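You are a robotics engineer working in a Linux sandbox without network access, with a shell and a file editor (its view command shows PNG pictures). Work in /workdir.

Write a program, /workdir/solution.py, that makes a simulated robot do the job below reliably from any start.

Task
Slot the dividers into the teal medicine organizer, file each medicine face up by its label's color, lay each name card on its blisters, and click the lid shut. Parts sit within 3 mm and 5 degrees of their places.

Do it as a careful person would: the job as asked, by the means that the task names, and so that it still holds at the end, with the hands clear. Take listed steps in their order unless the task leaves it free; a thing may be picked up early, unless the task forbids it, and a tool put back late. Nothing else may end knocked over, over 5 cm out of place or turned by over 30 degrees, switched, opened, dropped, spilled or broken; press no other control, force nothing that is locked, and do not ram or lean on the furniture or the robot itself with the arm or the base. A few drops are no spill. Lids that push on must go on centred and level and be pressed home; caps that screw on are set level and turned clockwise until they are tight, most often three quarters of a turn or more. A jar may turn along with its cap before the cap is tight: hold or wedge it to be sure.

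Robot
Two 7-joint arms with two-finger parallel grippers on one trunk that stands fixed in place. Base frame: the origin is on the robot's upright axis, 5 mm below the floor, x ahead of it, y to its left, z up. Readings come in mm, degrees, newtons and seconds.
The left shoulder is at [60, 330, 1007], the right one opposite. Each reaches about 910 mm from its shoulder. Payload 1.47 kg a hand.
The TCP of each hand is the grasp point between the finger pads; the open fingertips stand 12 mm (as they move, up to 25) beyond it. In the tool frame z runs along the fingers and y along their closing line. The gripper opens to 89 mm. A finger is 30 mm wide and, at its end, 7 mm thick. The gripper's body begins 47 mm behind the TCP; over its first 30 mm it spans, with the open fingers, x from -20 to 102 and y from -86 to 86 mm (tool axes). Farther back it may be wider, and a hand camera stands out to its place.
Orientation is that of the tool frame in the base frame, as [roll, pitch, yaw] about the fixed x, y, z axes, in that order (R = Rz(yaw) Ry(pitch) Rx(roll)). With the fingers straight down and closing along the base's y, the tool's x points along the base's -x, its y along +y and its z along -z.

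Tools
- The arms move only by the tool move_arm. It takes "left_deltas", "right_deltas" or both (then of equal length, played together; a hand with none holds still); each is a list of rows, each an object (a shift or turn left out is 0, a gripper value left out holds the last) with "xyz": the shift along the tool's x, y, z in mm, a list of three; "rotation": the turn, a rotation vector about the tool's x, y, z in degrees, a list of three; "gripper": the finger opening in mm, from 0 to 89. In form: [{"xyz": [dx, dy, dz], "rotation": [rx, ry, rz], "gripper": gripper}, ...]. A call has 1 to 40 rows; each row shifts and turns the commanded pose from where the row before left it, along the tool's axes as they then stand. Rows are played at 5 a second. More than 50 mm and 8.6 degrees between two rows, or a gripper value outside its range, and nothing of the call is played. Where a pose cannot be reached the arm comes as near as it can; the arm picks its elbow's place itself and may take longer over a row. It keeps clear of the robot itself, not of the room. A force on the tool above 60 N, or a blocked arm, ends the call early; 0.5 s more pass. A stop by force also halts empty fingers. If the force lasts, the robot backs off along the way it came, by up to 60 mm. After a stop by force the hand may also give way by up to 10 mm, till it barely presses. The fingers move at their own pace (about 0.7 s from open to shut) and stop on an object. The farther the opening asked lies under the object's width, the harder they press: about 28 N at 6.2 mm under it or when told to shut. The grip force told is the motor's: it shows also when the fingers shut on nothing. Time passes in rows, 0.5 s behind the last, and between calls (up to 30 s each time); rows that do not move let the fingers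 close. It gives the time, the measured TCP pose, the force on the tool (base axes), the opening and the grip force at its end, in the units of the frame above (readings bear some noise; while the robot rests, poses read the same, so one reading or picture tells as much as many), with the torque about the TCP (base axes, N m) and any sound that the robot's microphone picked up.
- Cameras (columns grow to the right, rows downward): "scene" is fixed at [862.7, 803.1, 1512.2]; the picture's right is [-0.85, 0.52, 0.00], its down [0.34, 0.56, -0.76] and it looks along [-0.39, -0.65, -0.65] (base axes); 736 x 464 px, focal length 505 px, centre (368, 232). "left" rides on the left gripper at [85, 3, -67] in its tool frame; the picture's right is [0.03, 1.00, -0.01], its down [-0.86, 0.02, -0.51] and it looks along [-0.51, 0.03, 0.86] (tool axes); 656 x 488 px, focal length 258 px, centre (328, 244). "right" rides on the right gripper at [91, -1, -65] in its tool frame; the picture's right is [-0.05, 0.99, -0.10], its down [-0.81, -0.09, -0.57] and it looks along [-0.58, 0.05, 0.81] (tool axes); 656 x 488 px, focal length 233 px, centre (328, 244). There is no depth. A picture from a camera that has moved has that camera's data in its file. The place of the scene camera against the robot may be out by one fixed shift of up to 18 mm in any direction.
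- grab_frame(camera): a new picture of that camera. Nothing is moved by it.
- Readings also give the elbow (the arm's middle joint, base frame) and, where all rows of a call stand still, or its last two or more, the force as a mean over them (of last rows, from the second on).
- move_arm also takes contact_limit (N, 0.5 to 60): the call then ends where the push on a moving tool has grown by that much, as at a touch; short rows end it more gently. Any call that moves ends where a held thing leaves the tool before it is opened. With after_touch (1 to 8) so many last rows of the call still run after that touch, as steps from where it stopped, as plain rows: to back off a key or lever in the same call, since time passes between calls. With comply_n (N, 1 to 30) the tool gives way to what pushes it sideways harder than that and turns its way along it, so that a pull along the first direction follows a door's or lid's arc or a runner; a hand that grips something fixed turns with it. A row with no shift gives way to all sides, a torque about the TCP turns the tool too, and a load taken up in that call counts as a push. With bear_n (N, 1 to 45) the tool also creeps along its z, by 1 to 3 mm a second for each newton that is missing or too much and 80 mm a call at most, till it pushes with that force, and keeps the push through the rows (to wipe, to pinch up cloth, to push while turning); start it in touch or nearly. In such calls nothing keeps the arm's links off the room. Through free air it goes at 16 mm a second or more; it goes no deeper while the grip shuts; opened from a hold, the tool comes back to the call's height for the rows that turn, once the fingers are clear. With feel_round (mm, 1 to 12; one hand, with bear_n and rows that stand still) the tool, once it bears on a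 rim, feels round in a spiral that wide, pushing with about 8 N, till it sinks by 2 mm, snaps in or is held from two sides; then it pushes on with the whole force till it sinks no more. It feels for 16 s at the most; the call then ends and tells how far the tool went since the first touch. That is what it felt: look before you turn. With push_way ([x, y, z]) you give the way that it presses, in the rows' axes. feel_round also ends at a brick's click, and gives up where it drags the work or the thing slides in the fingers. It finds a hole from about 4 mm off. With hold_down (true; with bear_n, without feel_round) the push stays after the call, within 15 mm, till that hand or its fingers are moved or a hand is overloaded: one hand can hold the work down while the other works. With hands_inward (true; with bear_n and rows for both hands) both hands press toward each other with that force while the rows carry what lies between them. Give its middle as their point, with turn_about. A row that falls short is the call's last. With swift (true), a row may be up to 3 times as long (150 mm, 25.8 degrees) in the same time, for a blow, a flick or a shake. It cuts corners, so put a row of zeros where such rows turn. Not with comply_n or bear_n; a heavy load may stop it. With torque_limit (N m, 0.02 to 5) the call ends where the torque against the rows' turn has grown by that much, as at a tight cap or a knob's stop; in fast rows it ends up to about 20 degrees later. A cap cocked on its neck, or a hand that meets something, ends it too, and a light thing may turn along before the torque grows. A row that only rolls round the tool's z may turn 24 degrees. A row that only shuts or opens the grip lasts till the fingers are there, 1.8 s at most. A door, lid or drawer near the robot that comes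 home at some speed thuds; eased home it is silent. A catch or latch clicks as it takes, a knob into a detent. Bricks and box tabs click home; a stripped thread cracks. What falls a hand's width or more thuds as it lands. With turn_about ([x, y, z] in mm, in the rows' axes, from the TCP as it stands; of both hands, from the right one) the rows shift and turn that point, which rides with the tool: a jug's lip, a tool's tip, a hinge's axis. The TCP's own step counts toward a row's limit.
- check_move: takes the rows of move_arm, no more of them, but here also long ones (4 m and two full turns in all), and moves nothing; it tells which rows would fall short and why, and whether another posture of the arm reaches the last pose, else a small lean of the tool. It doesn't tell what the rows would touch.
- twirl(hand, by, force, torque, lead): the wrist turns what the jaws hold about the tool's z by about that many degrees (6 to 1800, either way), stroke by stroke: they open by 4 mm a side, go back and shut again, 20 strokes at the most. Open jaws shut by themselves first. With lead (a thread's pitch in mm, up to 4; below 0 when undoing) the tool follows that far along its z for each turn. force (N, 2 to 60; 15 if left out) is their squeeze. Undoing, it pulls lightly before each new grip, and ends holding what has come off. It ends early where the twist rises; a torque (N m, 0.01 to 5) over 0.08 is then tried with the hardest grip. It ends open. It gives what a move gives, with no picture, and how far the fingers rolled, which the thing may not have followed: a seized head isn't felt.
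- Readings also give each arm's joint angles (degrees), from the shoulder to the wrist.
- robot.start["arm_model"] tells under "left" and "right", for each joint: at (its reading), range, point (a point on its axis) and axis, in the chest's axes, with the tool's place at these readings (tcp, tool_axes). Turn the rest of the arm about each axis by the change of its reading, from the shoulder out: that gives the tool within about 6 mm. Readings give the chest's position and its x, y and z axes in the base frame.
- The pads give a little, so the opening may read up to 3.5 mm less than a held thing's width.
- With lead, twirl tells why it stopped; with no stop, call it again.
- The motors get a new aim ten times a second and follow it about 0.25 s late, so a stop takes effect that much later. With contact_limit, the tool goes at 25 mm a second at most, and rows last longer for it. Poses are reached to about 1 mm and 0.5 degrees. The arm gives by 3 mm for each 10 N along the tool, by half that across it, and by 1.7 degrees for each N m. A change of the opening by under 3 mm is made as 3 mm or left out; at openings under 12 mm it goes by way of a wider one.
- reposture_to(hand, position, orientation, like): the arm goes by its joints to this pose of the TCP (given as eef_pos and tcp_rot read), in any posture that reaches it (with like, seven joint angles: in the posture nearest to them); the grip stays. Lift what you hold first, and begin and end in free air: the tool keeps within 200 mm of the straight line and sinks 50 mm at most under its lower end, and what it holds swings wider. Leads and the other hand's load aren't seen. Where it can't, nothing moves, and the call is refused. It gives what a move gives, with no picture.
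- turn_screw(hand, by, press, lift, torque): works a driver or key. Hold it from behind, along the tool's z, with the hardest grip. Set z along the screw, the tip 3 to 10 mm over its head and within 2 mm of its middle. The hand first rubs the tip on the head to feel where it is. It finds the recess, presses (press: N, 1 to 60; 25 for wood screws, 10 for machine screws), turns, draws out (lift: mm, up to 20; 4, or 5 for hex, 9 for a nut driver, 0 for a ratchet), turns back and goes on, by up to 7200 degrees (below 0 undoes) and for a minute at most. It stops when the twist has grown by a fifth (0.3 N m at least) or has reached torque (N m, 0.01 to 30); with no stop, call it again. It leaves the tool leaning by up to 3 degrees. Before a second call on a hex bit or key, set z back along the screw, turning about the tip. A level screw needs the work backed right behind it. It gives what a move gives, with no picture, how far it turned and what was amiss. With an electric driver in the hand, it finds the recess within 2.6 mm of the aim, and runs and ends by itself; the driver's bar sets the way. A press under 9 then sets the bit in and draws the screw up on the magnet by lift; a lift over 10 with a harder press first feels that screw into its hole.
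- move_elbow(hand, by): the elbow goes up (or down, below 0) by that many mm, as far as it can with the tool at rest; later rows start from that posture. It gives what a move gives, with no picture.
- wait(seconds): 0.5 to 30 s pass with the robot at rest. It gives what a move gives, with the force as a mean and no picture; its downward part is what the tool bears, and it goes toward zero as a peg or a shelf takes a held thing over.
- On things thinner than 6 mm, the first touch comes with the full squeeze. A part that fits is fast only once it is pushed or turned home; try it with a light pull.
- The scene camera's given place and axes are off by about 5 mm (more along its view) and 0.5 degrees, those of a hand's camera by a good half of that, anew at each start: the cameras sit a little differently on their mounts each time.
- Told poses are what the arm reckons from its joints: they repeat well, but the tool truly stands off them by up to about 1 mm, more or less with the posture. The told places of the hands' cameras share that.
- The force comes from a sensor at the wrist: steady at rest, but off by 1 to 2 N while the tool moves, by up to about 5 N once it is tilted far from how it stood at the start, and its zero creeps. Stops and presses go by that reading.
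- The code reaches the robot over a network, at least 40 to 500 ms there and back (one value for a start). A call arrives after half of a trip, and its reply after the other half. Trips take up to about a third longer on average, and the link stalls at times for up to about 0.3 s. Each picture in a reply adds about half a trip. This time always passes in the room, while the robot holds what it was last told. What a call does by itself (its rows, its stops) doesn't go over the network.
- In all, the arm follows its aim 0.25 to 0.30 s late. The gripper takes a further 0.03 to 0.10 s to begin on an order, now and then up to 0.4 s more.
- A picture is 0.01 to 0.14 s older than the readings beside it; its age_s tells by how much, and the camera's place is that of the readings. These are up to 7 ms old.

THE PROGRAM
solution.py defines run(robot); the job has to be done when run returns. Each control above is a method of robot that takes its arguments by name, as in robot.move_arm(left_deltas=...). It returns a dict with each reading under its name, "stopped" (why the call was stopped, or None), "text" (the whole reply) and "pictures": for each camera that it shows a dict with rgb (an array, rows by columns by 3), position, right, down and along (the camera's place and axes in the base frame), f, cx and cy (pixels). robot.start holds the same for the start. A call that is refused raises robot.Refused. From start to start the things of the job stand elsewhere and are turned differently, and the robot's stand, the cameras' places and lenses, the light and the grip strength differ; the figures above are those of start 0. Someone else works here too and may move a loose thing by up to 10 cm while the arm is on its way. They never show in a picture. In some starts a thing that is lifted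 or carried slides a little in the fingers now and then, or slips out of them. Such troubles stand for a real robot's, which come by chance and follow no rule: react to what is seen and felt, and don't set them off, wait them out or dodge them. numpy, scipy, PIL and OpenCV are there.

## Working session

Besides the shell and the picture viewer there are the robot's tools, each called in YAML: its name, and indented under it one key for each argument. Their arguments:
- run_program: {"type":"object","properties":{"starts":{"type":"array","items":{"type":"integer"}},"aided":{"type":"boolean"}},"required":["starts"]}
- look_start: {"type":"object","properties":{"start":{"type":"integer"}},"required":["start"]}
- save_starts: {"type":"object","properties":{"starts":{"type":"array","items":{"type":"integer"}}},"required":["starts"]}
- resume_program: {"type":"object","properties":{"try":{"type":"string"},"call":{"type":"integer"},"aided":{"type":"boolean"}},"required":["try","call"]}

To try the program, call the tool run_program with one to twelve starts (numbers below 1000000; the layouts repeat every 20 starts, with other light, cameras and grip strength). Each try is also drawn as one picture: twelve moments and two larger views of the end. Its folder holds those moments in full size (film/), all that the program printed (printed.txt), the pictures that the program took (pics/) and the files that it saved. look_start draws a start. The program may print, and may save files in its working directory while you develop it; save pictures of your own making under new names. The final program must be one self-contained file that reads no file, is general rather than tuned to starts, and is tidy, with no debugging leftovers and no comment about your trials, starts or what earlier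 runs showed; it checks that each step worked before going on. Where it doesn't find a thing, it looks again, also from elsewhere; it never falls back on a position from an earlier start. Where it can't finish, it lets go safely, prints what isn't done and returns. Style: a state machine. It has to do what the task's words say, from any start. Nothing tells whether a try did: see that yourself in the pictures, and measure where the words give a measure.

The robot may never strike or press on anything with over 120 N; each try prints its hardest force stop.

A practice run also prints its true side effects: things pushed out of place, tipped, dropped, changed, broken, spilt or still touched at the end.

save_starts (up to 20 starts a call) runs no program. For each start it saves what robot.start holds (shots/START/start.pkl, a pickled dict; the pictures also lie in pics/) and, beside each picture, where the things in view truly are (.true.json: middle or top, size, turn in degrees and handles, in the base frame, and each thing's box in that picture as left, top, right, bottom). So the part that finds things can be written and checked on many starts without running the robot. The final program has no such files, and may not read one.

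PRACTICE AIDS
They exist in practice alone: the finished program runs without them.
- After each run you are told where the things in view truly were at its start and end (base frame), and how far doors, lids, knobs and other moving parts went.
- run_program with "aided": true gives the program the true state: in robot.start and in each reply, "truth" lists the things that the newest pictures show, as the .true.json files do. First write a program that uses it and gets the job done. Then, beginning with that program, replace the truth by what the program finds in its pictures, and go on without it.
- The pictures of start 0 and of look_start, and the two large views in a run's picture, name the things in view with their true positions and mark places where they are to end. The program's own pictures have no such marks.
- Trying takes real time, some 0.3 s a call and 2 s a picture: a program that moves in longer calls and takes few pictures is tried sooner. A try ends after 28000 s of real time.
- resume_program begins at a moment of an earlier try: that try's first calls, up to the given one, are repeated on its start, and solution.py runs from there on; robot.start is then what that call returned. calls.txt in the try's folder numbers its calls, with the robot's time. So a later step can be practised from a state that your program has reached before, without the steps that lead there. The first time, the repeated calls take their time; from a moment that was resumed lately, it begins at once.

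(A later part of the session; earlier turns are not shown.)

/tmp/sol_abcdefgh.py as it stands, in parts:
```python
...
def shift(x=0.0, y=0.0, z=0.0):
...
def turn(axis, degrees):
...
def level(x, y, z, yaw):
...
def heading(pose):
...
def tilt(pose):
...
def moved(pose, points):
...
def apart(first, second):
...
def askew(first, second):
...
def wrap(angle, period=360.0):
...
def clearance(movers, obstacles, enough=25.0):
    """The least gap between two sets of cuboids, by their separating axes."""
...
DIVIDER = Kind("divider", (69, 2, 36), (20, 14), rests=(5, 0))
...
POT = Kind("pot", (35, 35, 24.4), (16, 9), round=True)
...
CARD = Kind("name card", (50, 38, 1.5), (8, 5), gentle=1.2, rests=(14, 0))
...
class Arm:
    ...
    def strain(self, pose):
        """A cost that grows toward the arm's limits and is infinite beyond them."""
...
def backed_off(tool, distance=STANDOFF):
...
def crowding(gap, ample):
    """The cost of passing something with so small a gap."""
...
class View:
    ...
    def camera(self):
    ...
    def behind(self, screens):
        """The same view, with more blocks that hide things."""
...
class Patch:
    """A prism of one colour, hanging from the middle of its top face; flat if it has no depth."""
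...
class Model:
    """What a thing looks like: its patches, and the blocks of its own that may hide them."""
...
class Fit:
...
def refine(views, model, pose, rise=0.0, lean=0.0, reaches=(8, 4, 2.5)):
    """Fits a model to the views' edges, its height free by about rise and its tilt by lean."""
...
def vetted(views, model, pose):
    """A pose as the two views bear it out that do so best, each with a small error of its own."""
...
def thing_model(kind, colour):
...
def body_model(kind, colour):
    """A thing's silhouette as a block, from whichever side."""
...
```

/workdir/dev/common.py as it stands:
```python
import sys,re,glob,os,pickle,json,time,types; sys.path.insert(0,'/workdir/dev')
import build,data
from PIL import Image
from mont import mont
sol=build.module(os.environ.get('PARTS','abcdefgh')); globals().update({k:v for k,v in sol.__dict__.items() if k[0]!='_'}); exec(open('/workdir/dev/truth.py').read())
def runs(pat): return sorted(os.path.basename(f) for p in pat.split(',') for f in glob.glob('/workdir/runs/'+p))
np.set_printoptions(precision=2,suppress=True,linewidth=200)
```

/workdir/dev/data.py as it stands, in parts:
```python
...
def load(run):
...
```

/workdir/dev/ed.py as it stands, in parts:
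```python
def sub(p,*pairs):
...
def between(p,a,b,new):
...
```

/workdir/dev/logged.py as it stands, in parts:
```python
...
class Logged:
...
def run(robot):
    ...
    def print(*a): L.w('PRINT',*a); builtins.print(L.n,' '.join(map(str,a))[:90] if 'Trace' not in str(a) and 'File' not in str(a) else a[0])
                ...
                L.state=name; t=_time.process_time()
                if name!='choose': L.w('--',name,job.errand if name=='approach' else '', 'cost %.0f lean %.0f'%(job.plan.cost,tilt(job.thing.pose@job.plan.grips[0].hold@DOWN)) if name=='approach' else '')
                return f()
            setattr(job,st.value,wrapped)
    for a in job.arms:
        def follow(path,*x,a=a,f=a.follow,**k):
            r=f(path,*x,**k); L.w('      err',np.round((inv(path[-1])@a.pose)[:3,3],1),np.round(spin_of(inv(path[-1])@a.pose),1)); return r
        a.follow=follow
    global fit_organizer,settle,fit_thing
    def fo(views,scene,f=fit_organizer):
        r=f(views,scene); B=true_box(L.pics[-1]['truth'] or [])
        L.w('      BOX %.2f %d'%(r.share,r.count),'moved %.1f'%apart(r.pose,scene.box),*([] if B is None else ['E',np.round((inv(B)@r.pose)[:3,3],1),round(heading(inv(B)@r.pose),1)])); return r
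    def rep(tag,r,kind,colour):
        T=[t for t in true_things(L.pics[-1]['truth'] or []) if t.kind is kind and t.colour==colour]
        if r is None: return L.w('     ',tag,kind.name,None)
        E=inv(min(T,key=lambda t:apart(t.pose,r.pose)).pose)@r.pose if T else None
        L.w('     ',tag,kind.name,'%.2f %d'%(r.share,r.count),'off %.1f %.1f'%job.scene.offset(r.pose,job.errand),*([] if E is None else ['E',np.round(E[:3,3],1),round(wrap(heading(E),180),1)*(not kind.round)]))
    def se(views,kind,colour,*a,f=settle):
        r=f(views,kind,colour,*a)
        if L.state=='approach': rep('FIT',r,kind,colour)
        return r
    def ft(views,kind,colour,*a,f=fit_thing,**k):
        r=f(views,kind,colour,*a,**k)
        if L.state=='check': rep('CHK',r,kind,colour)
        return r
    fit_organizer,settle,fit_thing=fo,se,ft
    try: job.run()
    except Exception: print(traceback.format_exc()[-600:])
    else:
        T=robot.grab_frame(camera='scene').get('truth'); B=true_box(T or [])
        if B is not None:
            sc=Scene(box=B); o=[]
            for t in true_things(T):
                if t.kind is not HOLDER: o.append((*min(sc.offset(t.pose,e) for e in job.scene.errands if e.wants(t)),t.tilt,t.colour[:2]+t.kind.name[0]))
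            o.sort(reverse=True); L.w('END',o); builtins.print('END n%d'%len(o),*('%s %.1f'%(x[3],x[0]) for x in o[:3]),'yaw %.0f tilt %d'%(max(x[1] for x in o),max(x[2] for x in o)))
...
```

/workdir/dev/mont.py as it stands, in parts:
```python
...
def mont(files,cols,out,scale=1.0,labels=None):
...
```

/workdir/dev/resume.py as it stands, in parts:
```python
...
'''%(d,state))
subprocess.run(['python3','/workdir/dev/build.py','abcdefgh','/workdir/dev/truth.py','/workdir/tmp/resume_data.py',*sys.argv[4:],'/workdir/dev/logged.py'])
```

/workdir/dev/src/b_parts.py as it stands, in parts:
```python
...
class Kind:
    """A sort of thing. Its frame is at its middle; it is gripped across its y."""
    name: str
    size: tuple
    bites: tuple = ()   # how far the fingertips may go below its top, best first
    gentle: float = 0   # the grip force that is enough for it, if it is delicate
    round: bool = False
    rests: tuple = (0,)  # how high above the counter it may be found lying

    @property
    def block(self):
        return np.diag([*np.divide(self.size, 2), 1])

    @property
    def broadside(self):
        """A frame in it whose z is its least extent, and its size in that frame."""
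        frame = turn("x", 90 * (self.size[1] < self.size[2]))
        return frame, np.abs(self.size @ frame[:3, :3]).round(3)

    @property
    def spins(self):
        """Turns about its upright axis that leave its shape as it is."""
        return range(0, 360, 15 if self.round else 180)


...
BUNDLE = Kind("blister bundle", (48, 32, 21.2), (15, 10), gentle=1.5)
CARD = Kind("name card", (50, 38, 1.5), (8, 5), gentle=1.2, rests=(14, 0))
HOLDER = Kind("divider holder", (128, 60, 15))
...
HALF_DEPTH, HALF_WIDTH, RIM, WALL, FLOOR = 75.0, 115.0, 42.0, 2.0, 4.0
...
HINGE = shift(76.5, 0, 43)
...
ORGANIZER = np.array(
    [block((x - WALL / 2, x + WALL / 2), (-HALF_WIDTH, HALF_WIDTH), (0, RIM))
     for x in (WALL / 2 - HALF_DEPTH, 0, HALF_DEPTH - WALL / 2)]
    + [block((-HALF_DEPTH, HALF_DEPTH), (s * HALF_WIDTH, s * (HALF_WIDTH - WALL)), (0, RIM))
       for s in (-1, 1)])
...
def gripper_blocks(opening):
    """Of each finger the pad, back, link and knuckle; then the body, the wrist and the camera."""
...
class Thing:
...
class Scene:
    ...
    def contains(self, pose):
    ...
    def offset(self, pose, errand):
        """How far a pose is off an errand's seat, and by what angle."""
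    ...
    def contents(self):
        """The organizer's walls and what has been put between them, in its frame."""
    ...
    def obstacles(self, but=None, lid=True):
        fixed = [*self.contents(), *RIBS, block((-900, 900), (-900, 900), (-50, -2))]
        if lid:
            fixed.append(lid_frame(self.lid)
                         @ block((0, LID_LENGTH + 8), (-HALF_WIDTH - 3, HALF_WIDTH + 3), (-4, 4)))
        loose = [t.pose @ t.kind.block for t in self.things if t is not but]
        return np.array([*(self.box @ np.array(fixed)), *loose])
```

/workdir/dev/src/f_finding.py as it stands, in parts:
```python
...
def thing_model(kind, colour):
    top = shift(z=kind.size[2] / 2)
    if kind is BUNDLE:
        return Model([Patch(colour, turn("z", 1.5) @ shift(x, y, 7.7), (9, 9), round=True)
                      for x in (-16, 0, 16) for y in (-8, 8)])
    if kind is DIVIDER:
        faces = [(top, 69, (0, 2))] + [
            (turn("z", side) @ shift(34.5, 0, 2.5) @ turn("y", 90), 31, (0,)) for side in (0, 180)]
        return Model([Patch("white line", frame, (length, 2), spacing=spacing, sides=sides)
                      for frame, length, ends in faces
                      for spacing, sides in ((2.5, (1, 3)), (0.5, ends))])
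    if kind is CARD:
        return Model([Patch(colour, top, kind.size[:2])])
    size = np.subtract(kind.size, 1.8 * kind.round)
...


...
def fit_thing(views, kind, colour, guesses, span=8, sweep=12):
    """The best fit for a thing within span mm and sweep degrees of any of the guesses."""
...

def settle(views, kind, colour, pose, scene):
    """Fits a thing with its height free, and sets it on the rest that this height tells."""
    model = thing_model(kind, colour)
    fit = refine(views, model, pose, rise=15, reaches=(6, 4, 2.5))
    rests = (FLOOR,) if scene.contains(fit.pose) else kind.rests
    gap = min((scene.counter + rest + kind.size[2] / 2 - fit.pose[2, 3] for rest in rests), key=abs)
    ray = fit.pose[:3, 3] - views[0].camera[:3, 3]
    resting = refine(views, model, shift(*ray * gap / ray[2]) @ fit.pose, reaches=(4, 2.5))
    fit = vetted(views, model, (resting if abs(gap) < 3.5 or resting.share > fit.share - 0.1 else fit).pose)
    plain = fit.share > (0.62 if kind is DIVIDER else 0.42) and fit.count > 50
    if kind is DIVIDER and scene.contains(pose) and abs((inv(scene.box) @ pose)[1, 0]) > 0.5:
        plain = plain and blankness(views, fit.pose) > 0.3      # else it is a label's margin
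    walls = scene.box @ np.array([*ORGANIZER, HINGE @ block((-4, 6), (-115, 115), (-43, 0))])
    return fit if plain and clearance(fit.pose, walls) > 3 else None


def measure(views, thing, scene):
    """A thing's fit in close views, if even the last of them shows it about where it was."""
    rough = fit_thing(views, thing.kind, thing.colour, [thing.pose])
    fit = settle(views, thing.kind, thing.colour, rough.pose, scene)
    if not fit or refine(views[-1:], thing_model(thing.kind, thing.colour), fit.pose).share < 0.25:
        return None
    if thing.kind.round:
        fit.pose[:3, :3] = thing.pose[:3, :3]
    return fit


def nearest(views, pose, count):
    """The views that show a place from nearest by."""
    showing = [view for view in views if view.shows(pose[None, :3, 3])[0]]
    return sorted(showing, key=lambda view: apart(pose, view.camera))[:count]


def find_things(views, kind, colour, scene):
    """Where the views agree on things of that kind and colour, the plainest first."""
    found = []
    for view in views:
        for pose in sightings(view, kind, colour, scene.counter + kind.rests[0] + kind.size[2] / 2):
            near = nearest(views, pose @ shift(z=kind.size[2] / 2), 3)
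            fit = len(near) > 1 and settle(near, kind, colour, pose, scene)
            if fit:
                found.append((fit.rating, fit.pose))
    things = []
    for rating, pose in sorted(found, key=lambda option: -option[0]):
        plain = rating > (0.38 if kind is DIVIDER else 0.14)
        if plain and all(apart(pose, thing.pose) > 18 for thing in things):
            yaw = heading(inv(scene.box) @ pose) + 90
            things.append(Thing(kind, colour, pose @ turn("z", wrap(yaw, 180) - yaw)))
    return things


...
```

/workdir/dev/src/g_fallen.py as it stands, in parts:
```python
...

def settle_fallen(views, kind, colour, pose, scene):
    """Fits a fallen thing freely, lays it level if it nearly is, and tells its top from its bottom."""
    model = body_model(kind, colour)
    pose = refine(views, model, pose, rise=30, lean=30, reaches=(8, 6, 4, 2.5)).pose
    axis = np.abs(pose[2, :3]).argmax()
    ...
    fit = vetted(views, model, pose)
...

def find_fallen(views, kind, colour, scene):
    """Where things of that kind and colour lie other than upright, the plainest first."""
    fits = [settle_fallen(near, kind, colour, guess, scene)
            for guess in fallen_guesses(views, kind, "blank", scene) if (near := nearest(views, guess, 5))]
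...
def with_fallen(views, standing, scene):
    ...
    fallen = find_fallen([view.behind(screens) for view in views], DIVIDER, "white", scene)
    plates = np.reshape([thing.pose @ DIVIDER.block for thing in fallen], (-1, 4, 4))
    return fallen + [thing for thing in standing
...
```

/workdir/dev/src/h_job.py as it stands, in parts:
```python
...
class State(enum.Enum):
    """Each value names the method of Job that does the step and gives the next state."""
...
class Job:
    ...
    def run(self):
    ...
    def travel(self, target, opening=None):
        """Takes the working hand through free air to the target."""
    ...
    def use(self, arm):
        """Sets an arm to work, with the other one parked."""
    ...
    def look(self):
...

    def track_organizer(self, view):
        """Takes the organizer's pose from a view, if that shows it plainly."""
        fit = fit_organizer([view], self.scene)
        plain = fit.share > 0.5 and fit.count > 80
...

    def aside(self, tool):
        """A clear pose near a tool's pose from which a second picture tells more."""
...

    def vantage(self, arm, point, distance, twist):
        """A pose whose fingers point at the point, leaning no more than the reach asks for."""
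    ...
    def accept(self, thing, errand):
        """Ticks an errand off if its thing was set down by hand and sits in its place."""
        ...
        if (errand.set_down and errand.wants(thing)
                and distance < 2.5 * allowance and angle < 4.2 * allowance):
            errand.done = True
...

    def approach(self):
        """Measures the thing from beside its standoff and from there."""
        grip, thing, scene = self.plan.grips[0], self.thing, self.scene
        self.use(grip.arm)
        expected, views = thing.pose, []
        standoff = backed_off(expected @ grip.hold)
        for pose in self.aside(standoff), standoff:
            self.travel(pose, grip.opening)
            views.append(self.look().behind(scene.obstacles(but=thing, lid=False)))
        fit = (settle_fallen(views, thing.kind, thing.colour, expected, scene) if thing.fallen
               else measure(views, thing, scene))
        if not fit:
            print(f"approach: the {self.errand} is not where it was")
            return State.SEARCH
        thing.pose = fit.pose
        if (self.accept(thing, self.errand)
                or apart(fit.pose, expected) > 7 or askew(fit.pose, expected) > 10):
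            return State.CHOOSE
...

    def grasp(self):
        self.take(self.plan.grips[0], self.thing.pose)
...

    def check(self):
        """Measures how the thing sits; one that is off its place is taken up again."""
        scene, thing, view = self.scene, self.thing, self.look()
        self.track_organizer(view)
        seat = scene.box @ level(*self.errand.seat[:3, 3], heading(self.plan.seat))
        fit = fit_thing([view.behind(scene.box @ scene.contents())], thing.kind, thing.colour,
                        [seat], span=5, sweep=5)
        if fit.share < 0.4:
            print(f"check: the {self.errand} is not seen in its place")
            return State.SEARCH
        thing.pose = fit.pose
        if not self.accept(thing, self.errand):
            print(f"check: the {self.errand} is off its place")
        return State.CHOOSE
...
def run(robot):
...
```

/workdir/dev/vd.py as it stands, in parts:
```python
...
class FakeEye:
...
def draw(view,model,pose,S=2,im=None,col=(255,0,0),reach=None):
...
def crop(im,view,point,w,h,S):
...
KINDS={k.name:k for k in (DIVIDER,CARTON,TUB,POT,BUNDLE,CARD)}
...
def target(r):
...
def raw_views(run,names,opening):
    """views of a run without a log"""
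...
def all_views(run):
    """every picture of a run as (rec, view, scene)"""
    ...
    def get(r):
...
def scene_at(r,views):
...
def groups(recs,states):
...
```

```bash
cd /workdir/dev && cat /tmp/bash_jobs.1000/94c07e651875/std*; cat > t_div2.py <<'E'
import pickle,numpy as np,collections
np.set_printoptions(precision=2,suppress=True,linewidth=200)
R=pickle.load(open('../tmp/div.pkl','rb'))
for r in R: r['ok']=abs(r['err'][0])<5 and abs(r['err'][1])<4 and abs(r['err'][2])<6 and r['ang']<6 and r['tilt']<15; r['near']=np.linalg.norm(r['err'])<40 and (r['tilt']>15 or abs(r['err'][1])<4)
print('share rating count bshare brating blank gap wall inside')
A=[r for r in R if r['state']=='approach']; print('approach',len(A),sum(r['ok'] for r in A))
F=np.array([r['f'] for r in A if r['ok']]); print(np.percentile(F,[0,5,25,50],axis=0))
for r in A:
    if not r['ok']: print(r['run'],r['n'],r['err'],r['tilt'],r['f'])
S=[r for r in R if r['state']!='approach' and r['f'][7]>3]; G=collections.defaultdict(list)
for r in S:
    if r['ok']: G[r['run'],r['n'],r['id']].append(r)
F=np.array([max((r['f'] for r in g),key=lambda f:f[1]) for g in G.values()]); F=F[F[:,8]==0]; print('true',len(F)); print(np.percentile(F,[0,1,5,25,50],axis=0))
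X=np.array([r['f'] for r in S if not r['ok'] and not r['near']]); print('false',len(X)); print(np.percentile(X,[50,90,99,100],axis=0))
for name,rule in dict(old=lambda f:(f[:,0]>.62)&(f[:,1]>.38),a=lambda f:(f[:,0]>.45)&(f[:,5]>.3),b=lambda f:(f[:,0]>.45)&(f[:,3]>.6)&(f[:,5]>.3),c=lambda f:(f[:,0]+f[:,3]+f[:,5]>1.8),d=lambda f:(f[:,1]+f[:,3]+f[:,5]>1.6),e=lambda f:(f[:,1]>.25)&(f[:,1]+f[:,3]+f[:,5]>1.5)).items():
    print(name,(~rule(F)).sum(),rule(X).sum(),(rule(X)&(np.abs(X[:,6])<6)).sum())
E
python3 t_div2.py
```

```text
real	12m30.484s
user	23m22.455s
sys	0m2.583s
7372
share rating count bshare brating blank gap wall inside
approach 75 74
[[  0.83   0.49 124.     0.28   0.2    0.    -2.44  25.     0.  ]
 [  0.88   0.6  128.     0.31   0.22   0.    -0.79  25.     0.  ]
 [  0.95   0.68 145.     0.35   0.27   0.01  -0.1   25.     0.  ]
 [  0.98   0.76 152.     0.38   0.33   0.01   0.4   25.     0.  ]]
012_start118 76 [-2.29 27.59 17.  ] 90 [ 0.06  0.   10.    0.23  0.08  0.03  0.2  25.    0.  ]
true 198
[[  0.41   0.21  68.     0.     0.     0.01  -9.04  25.     0.  ]
 [  0.62   0.33  79.73   0.     0.     0.01  -3.71  25.     0.  ]
 [  0.79   0.46  99.     0.     0.     0.01  -2.29  25.     0.  ]
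 [  0.92   0.64 120.5    0.37   0.27   0.01  -0.42  25.     0.  ]
 [  0.97   0.72 128.     0.7    0.54   0.03   0.05  25.     0.  ]]
false 4204
[[  0.4    0.1   57.     0.54   0.29   0.09  -0.69  25.     1.  ]
 [  0.53   0.21  76.     0.74   0.69   0.32   7.57  25.     1.  ]
 [  0.65   0.29 103.97   0.84   1.06   0.7   24.24  25.     1.  ]
 [  0.88   0.49 132.     0.95   1.48   0.91  36.71  25.     1.  ]]
old 5 9 3
a 194 72 60
b 195 49 41
c 136 1 1
d 149 0 0
e 125 0 0
```

```bash
cd /workdir/dev && cat >> t_div2.py <<'E'
from vd import *
L=[max(g,key=lambda r:r['f'][1]) for g in G.values()]; L=[r for r in L if not r['f'][8] and not(r['f'][0]>.62 and r['f'][1]>.38)]
L+=[r for r in S if not r['ok'] and r['f'][0]>.62 and r['f'][1]>.38 and r['tilt']<15 and not r['near']][:5]
N=[r for r in S if not r['ok'] and r['f'][0]>.62 and r['f'][1]>.38 and r['tilt']<15 and r['near']]; print('near',len(N),np.percentile([abs(r['err'][0]) for r in N],[25,50,75,100]))
ims=[];lab=[]
for r in L:
    print(r['run'],r['n'],r['ok'],r['err'],r['f']); recs,get=all_views(r['run']); RR={q['n']:q for q in recs}
    for n in (r['ns']*2)[:3]:
        v=get(RR[n]); ims.append(crop(draw(v,thing_model(DIVIDER,'white'),r['pose'],reach=2.5),v,r['pose'][:3,3],260,220,2)); lab.append('%s %d %s'%(r['run'][9:],n,r['ok']))
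mont(ims,6,'../tmp/m.png',1,lab)
E
python3 t_div2.py | tail -12
```

```text
e 125 0 0
near 62 [ 7.94 10.15 15.22 30.76]
009_start116 3 True [0.21 0.08 0.  ] [ 0.62  0.37 80.    0.78  0.63  0.01  0.21 25.    0.  ]
009_start120 98 True [-0.02  0.08  0.  ] [ 0.53  0.37 68.    0.94  1.1   0.01 -3.21 25.    0.  ]
011_start206 46 True [ 1.05 -2.52  0.  ] [  0.79   0.33 101.     0.77   0.71   0.13   1.02  25.     0.  ]
011_start209 47 True [0.46 0.26 0.  ] [ 0.41  0.21 71.    0.83  0.81  0.02  2.15 25.    0.  ]
024_start314 109 True [0.74 0.12 1.  ] [ 0.78  0.27 92.    0.58  0.23  0.4   0.84 25.    0.  ]
011_start209 47 False [  0.09   4.25 -10.  ] [  0.84   0.43 127.     0.78   0.52   0.02  -2.38  25.     0.  ]
018_start309 40 False [-124.33 -138.45   -1.  ] [ 0.75  0.48 78.    0.36  0.21  0.19 -7.18 14.68  1.  ]
018_start309 40 False [-124.32 -138.32   -1.  ] [ 0.73  0.47 76.    0.37  0.22  0.19 -7.24 14.67  1.  ]
018_start309 40 False [-124.38 -139.3    -1.  ] [ 0.75  0.48 78.    0.4   0.3   0.19 -7.29 14.7   1.  ]
024_start309 40 False [-124.81 -139.15   -1.  ] [ 0.75  0.47 78.    0.7   0.49  0.19 -6.31 14.26  1.  ]
```

View /workdir/tmp/m.png

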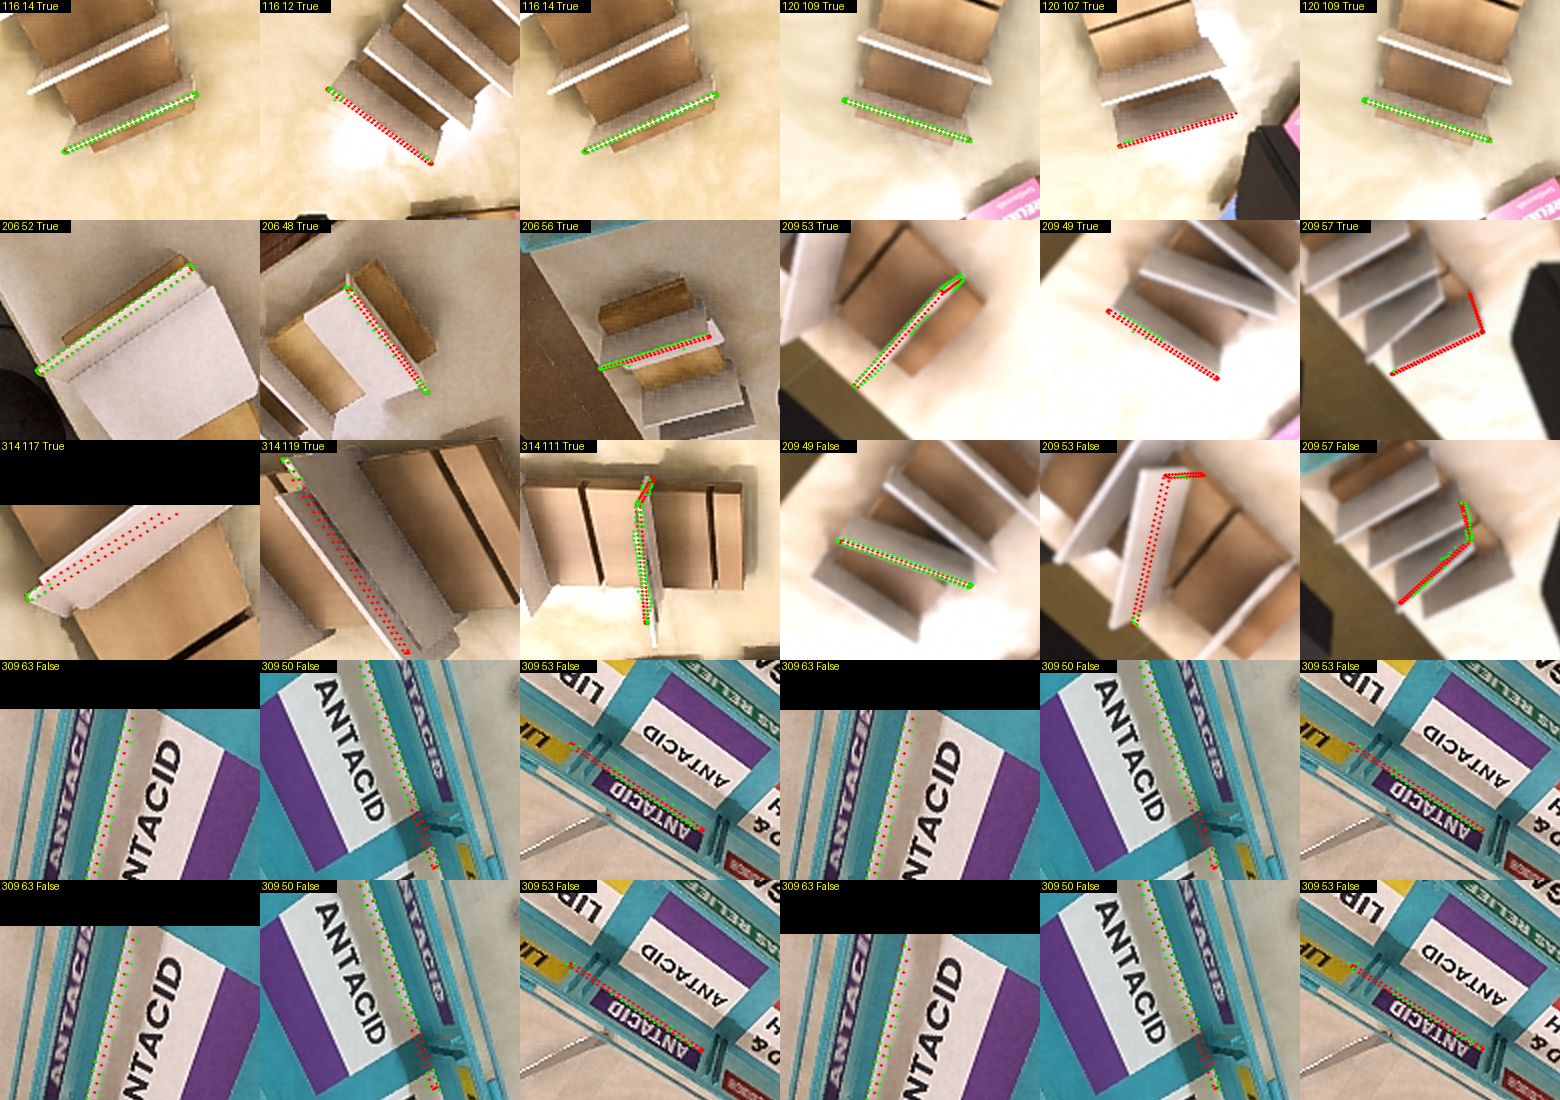

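```bash
cd /workdir/dev && cat > t_div3.py <<'E'
import pickle,numpy as np,collections
np.set_printoptions(precision=2,suppress=True,linewidth=200)
R=pickle.load(open('../tmp/div.pkl','rb'))
for r in R: r['ok']=abs(r['err'][0])<5 and abs(r['err'][1])<4 and abs(r['err'][2])<6 and r['ang']<6 and r['tilt']<15; r['near']=np.linalg.norm(r['err'])<40 and (r['tilt']>15 or abs(r['err'][1])<4)
S=[r for r in R if r['state']!='approach' and r['f'][7]>3 and r['f'][2]>50]; G=collections.defaultdict(list)
for r in S: G[r['run'],r['n']].append(r)
old=lambda f:f[0]>.62 and f[1]>.38
rules=dict(old=(old,lambda f:f[1]),rank=(old,lambda f:f[1]+f[3]/2),rank2=(old,lambda f:f[1]+f[0]+f[3]/2),
 a=(lambda f:old(f) or(f[0]>.4 and f[1]>.2 and f[3]>.75 and abs(f[6])<3.5 and not f[8]),lambda f:f[1]+f[3]/2),
 b=(lambda f:f[1]+f[3]/2>.72 or old(f),lambda f:f[1]+f[3]/2),
 c=(lambda f:f[1]+max(0,f[3]-.6)*(not f[8])>.4,lambda f:f[1]+max(0,f[3]-.6)),
 d=(lambda f:f[1]+max(0,f[3]-.6)*(not f[8])>.38 and f[0]+max(0,f[3]-.6)*(not f[8])>.62,lambda f:f[1]+max(0,f[3]-.6)))
for name,(rule,rank) in rules.items():
    c=collections.Counter(); bad=[]
    for g in G.values():
        T=[]
        for r in sorted(g,key=lambda r:-rank(r['f'])):
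            if rule(r['f']) and all(np.linalg.norm((r['pose']-t['pose'])[:3,3])>18 for t in T): T.append(r)
        for r in T:
            k='ok' if r['ok'] else 'fallen' if r['near'] and r['tilt']>15 else 'shifted' if r['near'] else 'false'
            if k=='shifted' and any(t['ok'] and t['id']==r['id'] for t in T): k='twin'
            c[k+('_in' if r['f'][8] else '')]+=1
            if k in('shifted','false'): bad.append(r)
    print(name,sorted(c.items()))
for r in bad: print(r['run'],r['n'],r['err'],r['f'])
E
python3 t_div3.py
```

```text
old [('fallen_in', 1), ('false_in', 3), ('ok', 193), ('ok_in', 45), ('shifted_in', 1), ('twin_in', 9)]
rank [('fallen_in', 1), ('false_in', 3), ('ok', 193), ('ok_in', 45), ('shifted_in', 1), ('twin_in', 9)]
rank2 [('fallen_in', 1), ('false_in', 3), ('ok', 193), ('ok_in', 45), ('shifted_in', 1), ('twin_in', 9)]
a [('fallen_in', 1), ('false', 3), ('false_in', 3), ('ok', 197), ('ok_in', 45), ('shifted_in', 1), ('twin_in', 9)]
b [('fallen_in', 1), ('false_in', 6), ('ok', 196), ('ok_in', 45), ('shifted_in', 1), ('twin_in', 9)]
c [('fallen_in', 1), ('false', 4), ('false_in', 4), ('ok', 197), ('ok_in', 45), ('shifted_in', 1), ('twin_in', 9)]
d [('fallen_in', 1), ('false', 8), ('false_in', 3), ('ok', 197), ('ok_in', 45), ('shifted_in', 1), ('twin_in', 9)]
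009_start114 83 [9.76 0.71 0.  ] [  0.77   0.46 136.     0.42   0.26   0.03   0.7   24.36   1.  ]
009_start120 3 [-233.38   87.17   -5.  ] [ 0.46  0.12 52.    0.87  0.62  0.19  2.31 25.    0.  ]
011_start201 3 [-346.58  -71.08    0.  ] [ 0.47  0.1  64.    0.88  0.3   0.19 -2.74 25.    0.  ]
011_start201 48 [243.34 200.64   2.  ] [ 0.55  0.22 72.    0.78  0.6   0.12 -2.88 25.    0.  ]
011_start213 3 [  58.36 -294.05   -5.  ] [ 0.65  0.12 65.    0.86  0.43  0.3  -2.    4.27  0.  ]
012_start103 3 [-319.44    2.64   -5.  ] [ 0.52  0.16 55.    0.85  1.48  0.05 -1.02 25.    0.  ]
018_start307 39 [-288.39    9.94    0.  ] [ 0.55  0.17 57.    0.82  1.33  0.1  -0.44 25.    0.  ]
018_start309 40 [-124.33 -138.45   -1.  ] [ 0.75  0.48 78.    0.36  0.21  0.19 -7.18 14.68  1.  ]
018_start309 40 [-327.85    3.75    0.  ] [ 0.51  0.17 61.    0.84  1.02  0.07 -1.52 25.    0.  ]
024_start308 40 [48.25 20.61 17.  ] [ 0.88  0.49 80.    0.38  0.21  0.12 -2.61 11.35  1.  ]
024_start309 40 [-124.83 -139.15   -1.  ] [ 0.75  0.47 78.    0.72  0.51  0.19 -6.16 14.24  1.  ]
024_start309 40 [-328.21   -4.32    0.  ] [ 0.43  0.13 66.    0.9   1.1   0.03 -2.73 25.    0.  ]
```

```bash
cd /workdir/dev && cp -r src ../tmp/src_1530 && python3 - <<'E'
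from ed import *
between('src/f_finding.py','def settle(views','def nearest(','''def settle(views, kind, colour, pose, scene):
    """Fits a thing with its height free, and sets it on the rest that this height tells."""
    model = thing_model(kind, colour)
    fit = refine(views, model, pose, rise=15, reaches=(6, 4, 2.5))
    rests = {FLOOR, kind.seat_height} if scene.contains(fit.pose) else kind.rests
    gap = min((scene.counter + rest + kind.size[2] / 2 - fit.pose[2, 3] for rest in rests), key=abs)
    ray = fit.pose[:3, 3] - views[0].camera[:3, 3]
    resting = refine(views, model, shift(*ray * gap / ray[2]) @ fit.pose, reaches=(4, 2.5))
    return (resting if abs(gap) < 3.5 or resting.share > fit.share - 0.1 else fit).pose


def possible(kind, pose, scene):
    """Whether a thing can stand there: in no wall, and no divider along the labels' margins."""
    pose = inv(scene.box) @ pose
    walls = np.array([*ORGANIZER, HINGE @ block((-4, 6), (-115, 115), (-43, 0))])
    margin = kind is DIVIDER and scene.contains(scene.box @ pose) and abs(pose[1, 0]) > 0.5
    return not margin and clearance(pose, walls) > 3 and clearance(pose @ kind.block, walls) > -3


def measure(views, thing, scene):
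    """A thing's fit in close views, if each of them shows it about where it was."""
    kind, colour = thing.kind, thing.colour
    pose = settle(views, kind, colour, fit_thing(views, kind, colour, [thing.pose]).pose, scene)
    models = [thing_model(kind, colour)] + [body_model(kind, colour)] * (kind is DIVIDER)
    fits = [max((refine([view], model, pose, reaches=(4, 2.5)) for model in models),
                key=lambda fit: fit.share * (apart(fit.pose, pose) < 4)) for view in views]
    shares = [fit.share * (apart(fit.pose, pose) < 4) for fit in fits]
    if kind.round:
        pose[:3, :3] = thing.pose[:3, :3]
    plain = min(shares) > (0.55 if kind is DIVIDER else 0.25) and max(shares) > 0.45
    return Fit(pose, min(shares), sum(fit.count for fit in fits)) if plain and possible(kind, pose, scene) else None


''')
sub('src/f_finding.py','''            fit = len(near) > 1 and settle(near, kind, colour, pose, scene)
            if fit:
                found.append((fit.rating, fit.pose))
    things = []
    for rating, pose in sorted(found, key=lambda option: -option[0]):
        plain = rating > (0.38 if kind is DIVIDER else 0.14)
        if plain and all(apart(pose, thing.pose) > 18 for thing in things):
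            yaw = heading(inv(scene.box) @ pose) + 90
            things.append(Thing(kind, colour, pose @ turn("z", wrap(yaw, 180) - yaw)))
''','''            if len(near) > 1:
                fits.append(vetted(near, model, settle(near, kind, colour, pose, scene)))
    share, rating = (0.62, 0.38) if kind is DIVIDER else (0.42, 0.14)
    for fit in sorted(fits, key=lambda fit: -fit.rating):
        if (fit.share > share and fit.rating > rating and fit.count > 50
                and possible(kind, fit.pose, scene)
                and all(apart(fit.pose, thing.pose) > 18 for thing in things)):
            yaw = heading(inv(scene.box) @ fit.pose) + 90
            things.append(Thing(kind, colour, fit.pose @ turn("z", wrap(yaw, 180) - yaw)))
''','''    found = []
    for view in views:
        for pose in sightings''','''    model, fits, things = thing_model(kind, colour), [], []
    for view in views:
        for pose in sightings''')
sub('src/b_parts.py','''    rests: tuple = (0,)  # how high above the counter it may be found lying
''','''    rests: tuple = (0,)  # how high above the counter it may be found lying
    seat_height: float = 4.0    # the same, once it is filed
''','gentle=1.2, rests=(14, 0))','gentle=1.2, rests=(14, 0), seat_height=25.2)')
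between('src/h_job.py','    def check(self):','        thing.pose = fit.pose\n        if not self.accept','''    def check(self):
        """Measures from two sides how the thing sits; one that is off its place is taken up again."""
        scene, thing, views = self.scene, self.thing, [self.look()]
        thing.pose = scene.box @ self.plan.seat
        self.travel(self.aside(self.arm.pose))
        views.append(self.look())
        self.track_organizer(*(view.behind([thing.pose @ thing.kind.block]) for view in views))
        thing.pose = scene.box @ level(*self.errand.seat[:3, 3], heading(self.plan.seat))
        fit = measure([view.behind(scene.box @ scene.contents()) for view in views], thing, scene)
        if not fit:
            print(f"check: the {self.errand} is not seen in its place")
            return State.SEARCH
''')
sub('src/h_job.py','''    def track_organizer(self, view):
        """Takes the organizer's pose from a view, if that shows it plainly."""
        fit = fit_organizer([view], self.scene)''','''    def track_organizer(self, *views):
        """Takes the organizer's pose from some views, if they show it plainly."""
        fit = fit_organizer(views, self.scene)''','distance < 2.5 * allowance','distance < 2.2 * allowance')
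between('logged.py','    def se(views','    try: job.run()','''    def me(views,thing,scene,f=measure):
        r=f(views,thing,scene); rep('FIT' if L.state=='approach' else 'CHK',r,thing.kind,thing.colour); return r
    fit_organizer,measure=fo,me
''')
sub('logged.py','global fit_organizer,settle,fit_thing','global fit_organizer,measure')
E
cat > t_meas.py <<'E'
import os; os.environ['OMP_NUM_THREADS']='1'
from vd import *
from multiprocessing import Pool
def one(run):
    out=[]
    try: recs,get=all_views(run)
    except Exception as e: return out
    for g in groups(recs,sys.argv[2].split(',')):
        g=g[:2]; r=g[-1]
        if len(g)<2 or not r['truth'] or tilt(r['thing'])>15: continue
        V=[get(q) for q in g]; sc=scene_at(r,V); k,c,seat,_=r['errands'][r['errand']]; k=KINDS[k]; t=target(r)
        if t is None: continue
        if r['state']=='check': th=Thing(k,c,sc.box@level(*seat[:3,3],round(heading(inv(sc.box)@t.pose)/90)*90)); V=[v.behind(sc.box@sc.contents()) for v in V]
        else:
            th=Thing(k,c,r['thing']); sc.things=[u for u in sc.things if apart(u.pose,th.pose)>1]; V=[v.behind(sc.obstacles(lid=False)) for v in V]
        f=measure(V,th,sc); there=apart(t.pose,th.pose)<10 and t.tilt<10
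        out.append((run,r['n'],k.name,there,f and f.share,f and (inv(r['tool'])@f.pose-inv(r['tool'])@t.pose)[:3,3]))
    return out
cv2.setNumThreads(1)
R=sum(Pool(2).map(one,runs(sys.argv[1]),1),[])
for k in KINDS:
    A=[r for r in R if r[2]==k and r[3] and r[4]]
    if A: E=np.array([r[5] for r in A]); print(k,len(A),np.sort([r[4] for r in A])[:5],E.mean(0),E.std(0),np.abs(E).max(0))
for r in R:
    if (r[3] and not r[4]) or (r[4] and norm(r[5])>3): print(r)
E
time python3 t_meas.py '009_*,012_*,016_*,018_*,024_*' approach
cat > t_b2.py <<'E'
from vd import *
V,sc=raw_views('025_start415',[101,103],20); T=level(429,-183,841,225); print(measure(V,Thing(DIVIDER,'white',T),sc))
for ns in ([152,154],[152,157],[97,106]):
    V,sc=raw_views('025_start415',ns,20); sc.box=fit_organizer(V[:1],sc).pose
    for e in sc.errands[:4]: f=measure([v.behind(sc.box@ORGANIZER) for v in V],Thing(DIVIDER,'white',sc.box@e.seat),sc); print(ns,e.seat[:2,3],f and (f.share,sc.offset(f.pose,e)))
E
python3 t_b2.py
```

```text
divider 89 [0.58 0.67 0.77 0.79 0.83] [ 0.14 -0.02  0.01] [0.6  0.79 0.11] [1.63 3.44 0.67]
carton 19 [0.46 0.54 0.55 0.56 0.56] [-0.06 -0.15 -0.03] [0.61 0.62 0.09] [1.24 1.35 0.28]
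tub 19 [0.48 0.49 0.52 0.57 0.59] [-0.23  0.06  0.  ] [0.5  0.56 0.  ] [1.24 1.15 0.01]
pot 18 [0.26 0.33 0.41 0.44 0.48] [ 0.03  0.02 -0.11] [1.01 0.64 0.24] [2.33 1.73 0.82]
blister bundle 56 [0.73 0.73 0.76 0.79 0.79] [-0.17 -0.12 -0.11] [0.67 0.49 0.17] [1.57 1.5  0.31]
name card 37 [0.27 0.43 0.64 0.64 0.64] [ 0.52 -0.03  0.11] [0.64 0.66 0.77] [2.19 1.43 2.14]
('012_start302', 231, 'name card', True, np.float64(0.9285714285714286), array([ 2.19, -0.12, -2.14]))
('024_start313', 403, 'divider', True, np.float64(0.5760869565217391), array([ 0.25,  3.44, -0.01]))
Fit(pose=array([[  -0.7 ,    0.71,    0.  ,  428.68],
       [  -0.71,   -0.7 ,    0.  , -183.04],
       [   0.  ,    0.  ,    1.  ,  841.12],
       [   0.  ,    0.  ,    0.  ,    1.  ]]), share=np.float64(0.7738095238095238), count=np.int64(150), rating=0.0)
[152, 154] [36.7 37.7] None
[152, 154] [ 36.7 -37.7] None
[152, 154] [-36.7  37.7] None
[152, 154] [-36.7 -37.7] None
[152, 157] [36.7 37.7] None
[152, 157] [ 36.7 -37.7] None
[152, 157] [-36.7  37.7] None
[152, 157] [-36.7 -37.7] None
[97, 106] [36.7 37.7] (np.float64(1.0), (np.float64(0.941651480134412), np.float64(0.5074176608782466)))
[97, 106] [ 36.7 -37.7] (np.float64(0.9166666666666666), (np.float64(0.4818764103066165), np.float64(0.04337628225042067)))
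[97, 106] [-36.7  37.7] (np.float64(0.953125), (np.float64(0.57719322708198), np.float64(0.08424008295844487)))
[97, 106] [-36.7 -37.7] None
real	0m28.959s
user	0m54.412s
sys	0m0.542s
```

```bash
cd /workdir/dev && cat > t_b3.py <<'E'
import os; os.environ['OMP_NUM_THREADS']='1'
from vd import *
ims=[];lab=[];H=[]
for run in runs('009_*,012_*,016_*,018_*,024_*'):
    try: recs,get=all_views(run)
    except Exception as e: continue
    for g in groups(recs,['approach']):
        g=g[:2]; r=g[-1]
        if len(g)<2 or not r['truth'] or tilt(r['thing'])>15: continue
        k,c,seat,_=r['errands'][r['errand']]; k=KINDS[k]; t=target(r)
        if t is None or k not in(POT,CARD): continue
        V=[get(q) for q in g]; sc=scene_at(r,V); m=thing_model(k,c)
        f=measure(V,Thing(k,c,r['thing']),sc)
        if not f: continue
        if k is CARD: H.append((t.pose[2,3]-sc.counter-.75,refine(V,m,f.pose,rise=15,reaches=(4,2.5)).pose[2,3]-sc.counter-.75)); continue
        e=apart(f.pose,t.pose)
        if e>1.6 or f.share<.35:
            for v in V: ims.append(crop(draw(v,m,f.pose,S=3,reach=2.5),v,t.pose[:3,3],320,320,3)); lab.append('%s %.1f %.2f'%(run,e,f.share))
H=np.array(H); print(H.mean(0),H.std(0),np.std(H[:,0]-H[:,1]),np.sort(H[:,0]))
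mont(ims,6,'../tmp/m.png',1,lab)
E
python3 t_b3.py
```

```text
[14.14 13.47] [0.69 0.86] 0.7751656133510049 [12.92 12.92 12.92 13.25 13.25 13.25 13.25 13.25 13.25 13.25 13.92 13.92 13.92 14.25 14.25 14.25 14.25 14.25 14.25 14.25 14.25 14.25 14.58 14.58 14.58 14.58 14.58 14.58 14.58 14.58 14.58 14.92 14.92
 14.92 15.25 15.25 15.25]
```

View /workdir/tmp/m.png

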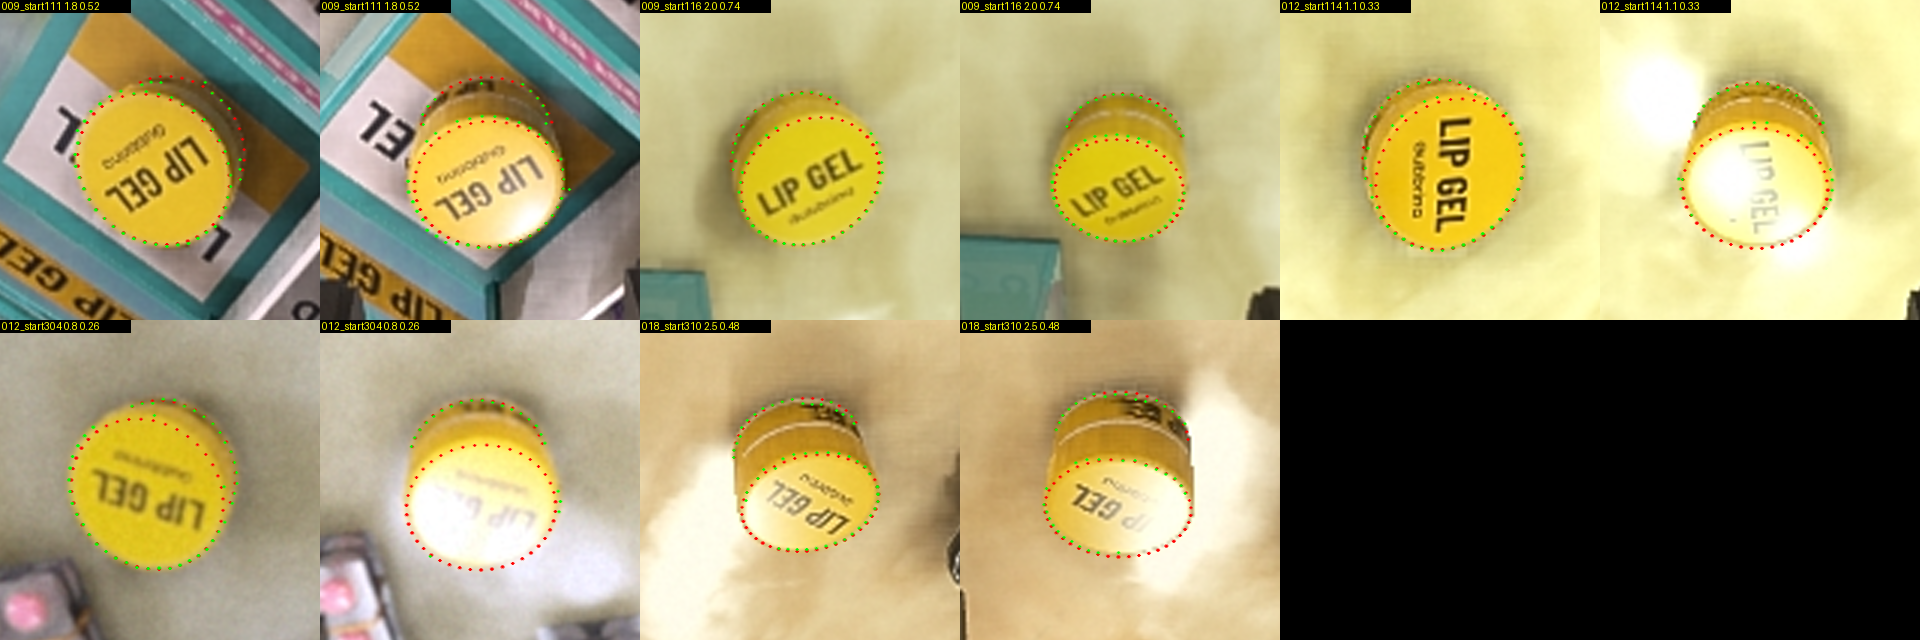

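```bash
cd /workdir/dev && python3 - <<'E'
from ed import *
between('src/f_finding.py','def measure(views','def nearest(','''def measure(views, thing, scene):
    """A thing's fit in close views, if the last and one more show it about where it was."""
    kind, colour = thing.kind, thing.colour
    pose = settle(views, kind, colour, fit_thing(views, kind, colour, [thing.pose]).pose, scene)
    models = [thing_model(kind, colour)] + [body_model(kind, colour)] * (kind is DIVIDER)
    fits = [[refine([view], model, pose, reaches=(4, 2.5)) for model in models] for view in views]
    *others, last = (max(fit.share * (apart(fit.pose, pose) < 4) for fit in own) for own in fits)
    worse, better = sorted((max(others), last))
    if kind.round:
        pose[:3, :3] = thing.pose[:3, :3]
    if worse > (0.6 if kind is DIVIDER else 0.3) and better > 0.45 and possible(kind, pose, scene):
        return Fit(pose, worse, len(views))
    return None


''')
sub('src/f_finding.py','return Model([Patch(colour, top, kind.size[:2])])','return Model([Patch(colour, top, kind.size)])')
between('src/h_job.py','    def aside(self','    def vantage(','''    def aside(self, tool, *seen):
        """A clear pose near a tool's pose, and far from those seen from, for one more picture."""
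        obstacles, gripper = self.scene.obstacles(), gripper_blocks(60)
        offsets = [(x, y, 25) for x in (-45, 0) for y in (-50, 50)] + [(0, 0, 50)]
        poses = [shift(*moved(turn("z", heading(tool)), offset)) @ tool for offset in offsets]
        return min(poses, key=lambda pose: (
            self.arm.strain(pose) + crowding(clearance(pose @ gripper, obstacles), 15)
            - min(apart(pose, other) for other in (tool, *seen)) / 5
            + apart(pose, self.arm.pose) / 100))

    def examine(self, poses, opening=None):
        """Measures the thing from the poses in turn till it is plain; tells whether it was."""
        scene, thing, views = self.scene, self.thing, []
        for pose in poses:
            if pose is not self.arm.pose:
                self.travel(pose, opening)
            views.append(self.look())
            if len(views) < 2:
                continue
            if scene.contains(thing.pose):
                self.track_organizer(*(view.behind([thing.block]) for view in views))
            screened = [view.behind(scene.obstacles(but=thing, lid=False)) for view in views]
            if fit := (measure_fallen if thing.fallen else measure)(screened, thing, scene):
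                thing.pose = fit.pose
                return True
        return False

''')
between('src/h_job.py','    def approach(self','    def grasp(','''    def approach(self):
        """Measures the thing from beside its standoff and from there."""
        grip, thing, expected = self.plan.grips[0], self.thing, self.thing.pose
        self.use(grip.arm)
        standoff = backed_off(expected @ grip.hold)
        beside = self.aside(standoff)
        if not self.examine([beside, standoff, self.aside(standoff, beside)], grip.opening):
            print(f"approach: the {self.errand} is not where it was")
            return State.SEARCH
        if (self.accept(thing, self.errand)
                or apart(thing.pose, expected) > 7 or askew(thing.pose, expected) > 10):
            return State.CHOOSE
        if apart(self.arm.pose, standoff) > 10:
            self.travel(standoff)
        return State.GRASP

''')
between('src/h_job.py','    def check(self):','        if not self.accept(thing, self.errand):\n            print(f"check','''    def check(self):
        """Measures how the thing sits; one that is off its place is taken up again."""
        thing, above = self.thing, self.arm.pose
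        thing.pose = self.scene.box @ level(*self.errand.seat[:3, 3], heading(self.plan.seat))
        beside = self.aside(above)
        if not self.examine([above, beside, self.aside(above, beside)]):
            print(f"check: the {self.errand} is not seen in its place")
            return State.SEARCH
''')
sub('src/b_parts.py','''    @property
    def fallen(self):''','''    @property
    def block(self):
        return self.pose @ self.kind.block

    @property
    def fallen(self):''','loose = [t.pose @ t.kind.block for t in self.things if t is not but]','loose = [thing.block for thing in self.things if thing is not but]')
sub('src/g_fallen.py','def settle_fallen(views, kind, colour, pose, scene):','def measure_fallen(views, thing, scene):','''    model = body_model(kind, colour)
    pose = refine(views, model, pose, rise=30''','''    kind, model = thing.kind, body_model(thing.kind, thing.colour)
    pose = refine(views, model, thing.pose, rise=30''','settle_fallen(near, kind, colour, guess, scene)','measure_fallen(near, Thing(kind, colour, guess), scene)','[thing.pose @ DIVIDER.block for thing in fallen]','[thing.block for thing in fallen]')
sub('logged.py','global fit_organizer,measure','global fit_organizer,measure,measure_fallen','fit_organizer,measure=fo,me','fit_organizer,measure,measure_fallen=fo,me,(lambda *a,f=measure_fallen:me(*a,f=f) if L.state=="approach" else f(*a))')
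E
python3 t_meas.py '009_*,012_*,016_*,018_*,024_*' approach; python3 lint.py | grep -v "unused local" | head; cd ..; python3 dev/build.py abcdefgh dev/truth.py dev/logged.py
```

```text
divider 88 [0.67 0.77 0.79 0.83 0.85] [ 0.14 -0.05  0.01] [0.6  0.7  0.11] [1.63 2.7  0.67]
carton 19 [0.46 0.54 0.55 0.56 0.56] [-0.06 -0.15 -0.03] [0.61 0.62 0.09] [1.24 1.35 0.28]
tub 19 [0.48 0.49 0.52 0.57 0.59] [-0.23  0.06  0.  ] [0.5  0.56 0.  ] [1.24 1.15 0.01]
pot 17 [0.33 0.41 0.44 0.48 0.5 ] [ 0.07  0.05 -0.12] [1.03 0.64 0.24] [2.33 1.73 0.82]
blister bundle 56 [0.73 0.73 0.76 0.79 0.79] [-0.17 -0.12 -0.11] [0.67 0.49 0.17] [1.57 1.5  0.31]
name card 36 [0.44 0.63 0.64 0.64 0.71] [ 0.34 -0.02  0.12] [0.61 0.63 0.74] [1.51 1.38 1.71]
('012_start304', 95, 'pot', True, None, None)
('024_start311', 279, 'name card', True, None, None)
('024_start313', 403, 'divider', True, None, None)
unknown attrs ['x', 'start', 'move_arm', 'Refused', 'reposture_to', 'grab_frame', 'value']
unused attrs []
long lines 38 max 109
2014 lines
```

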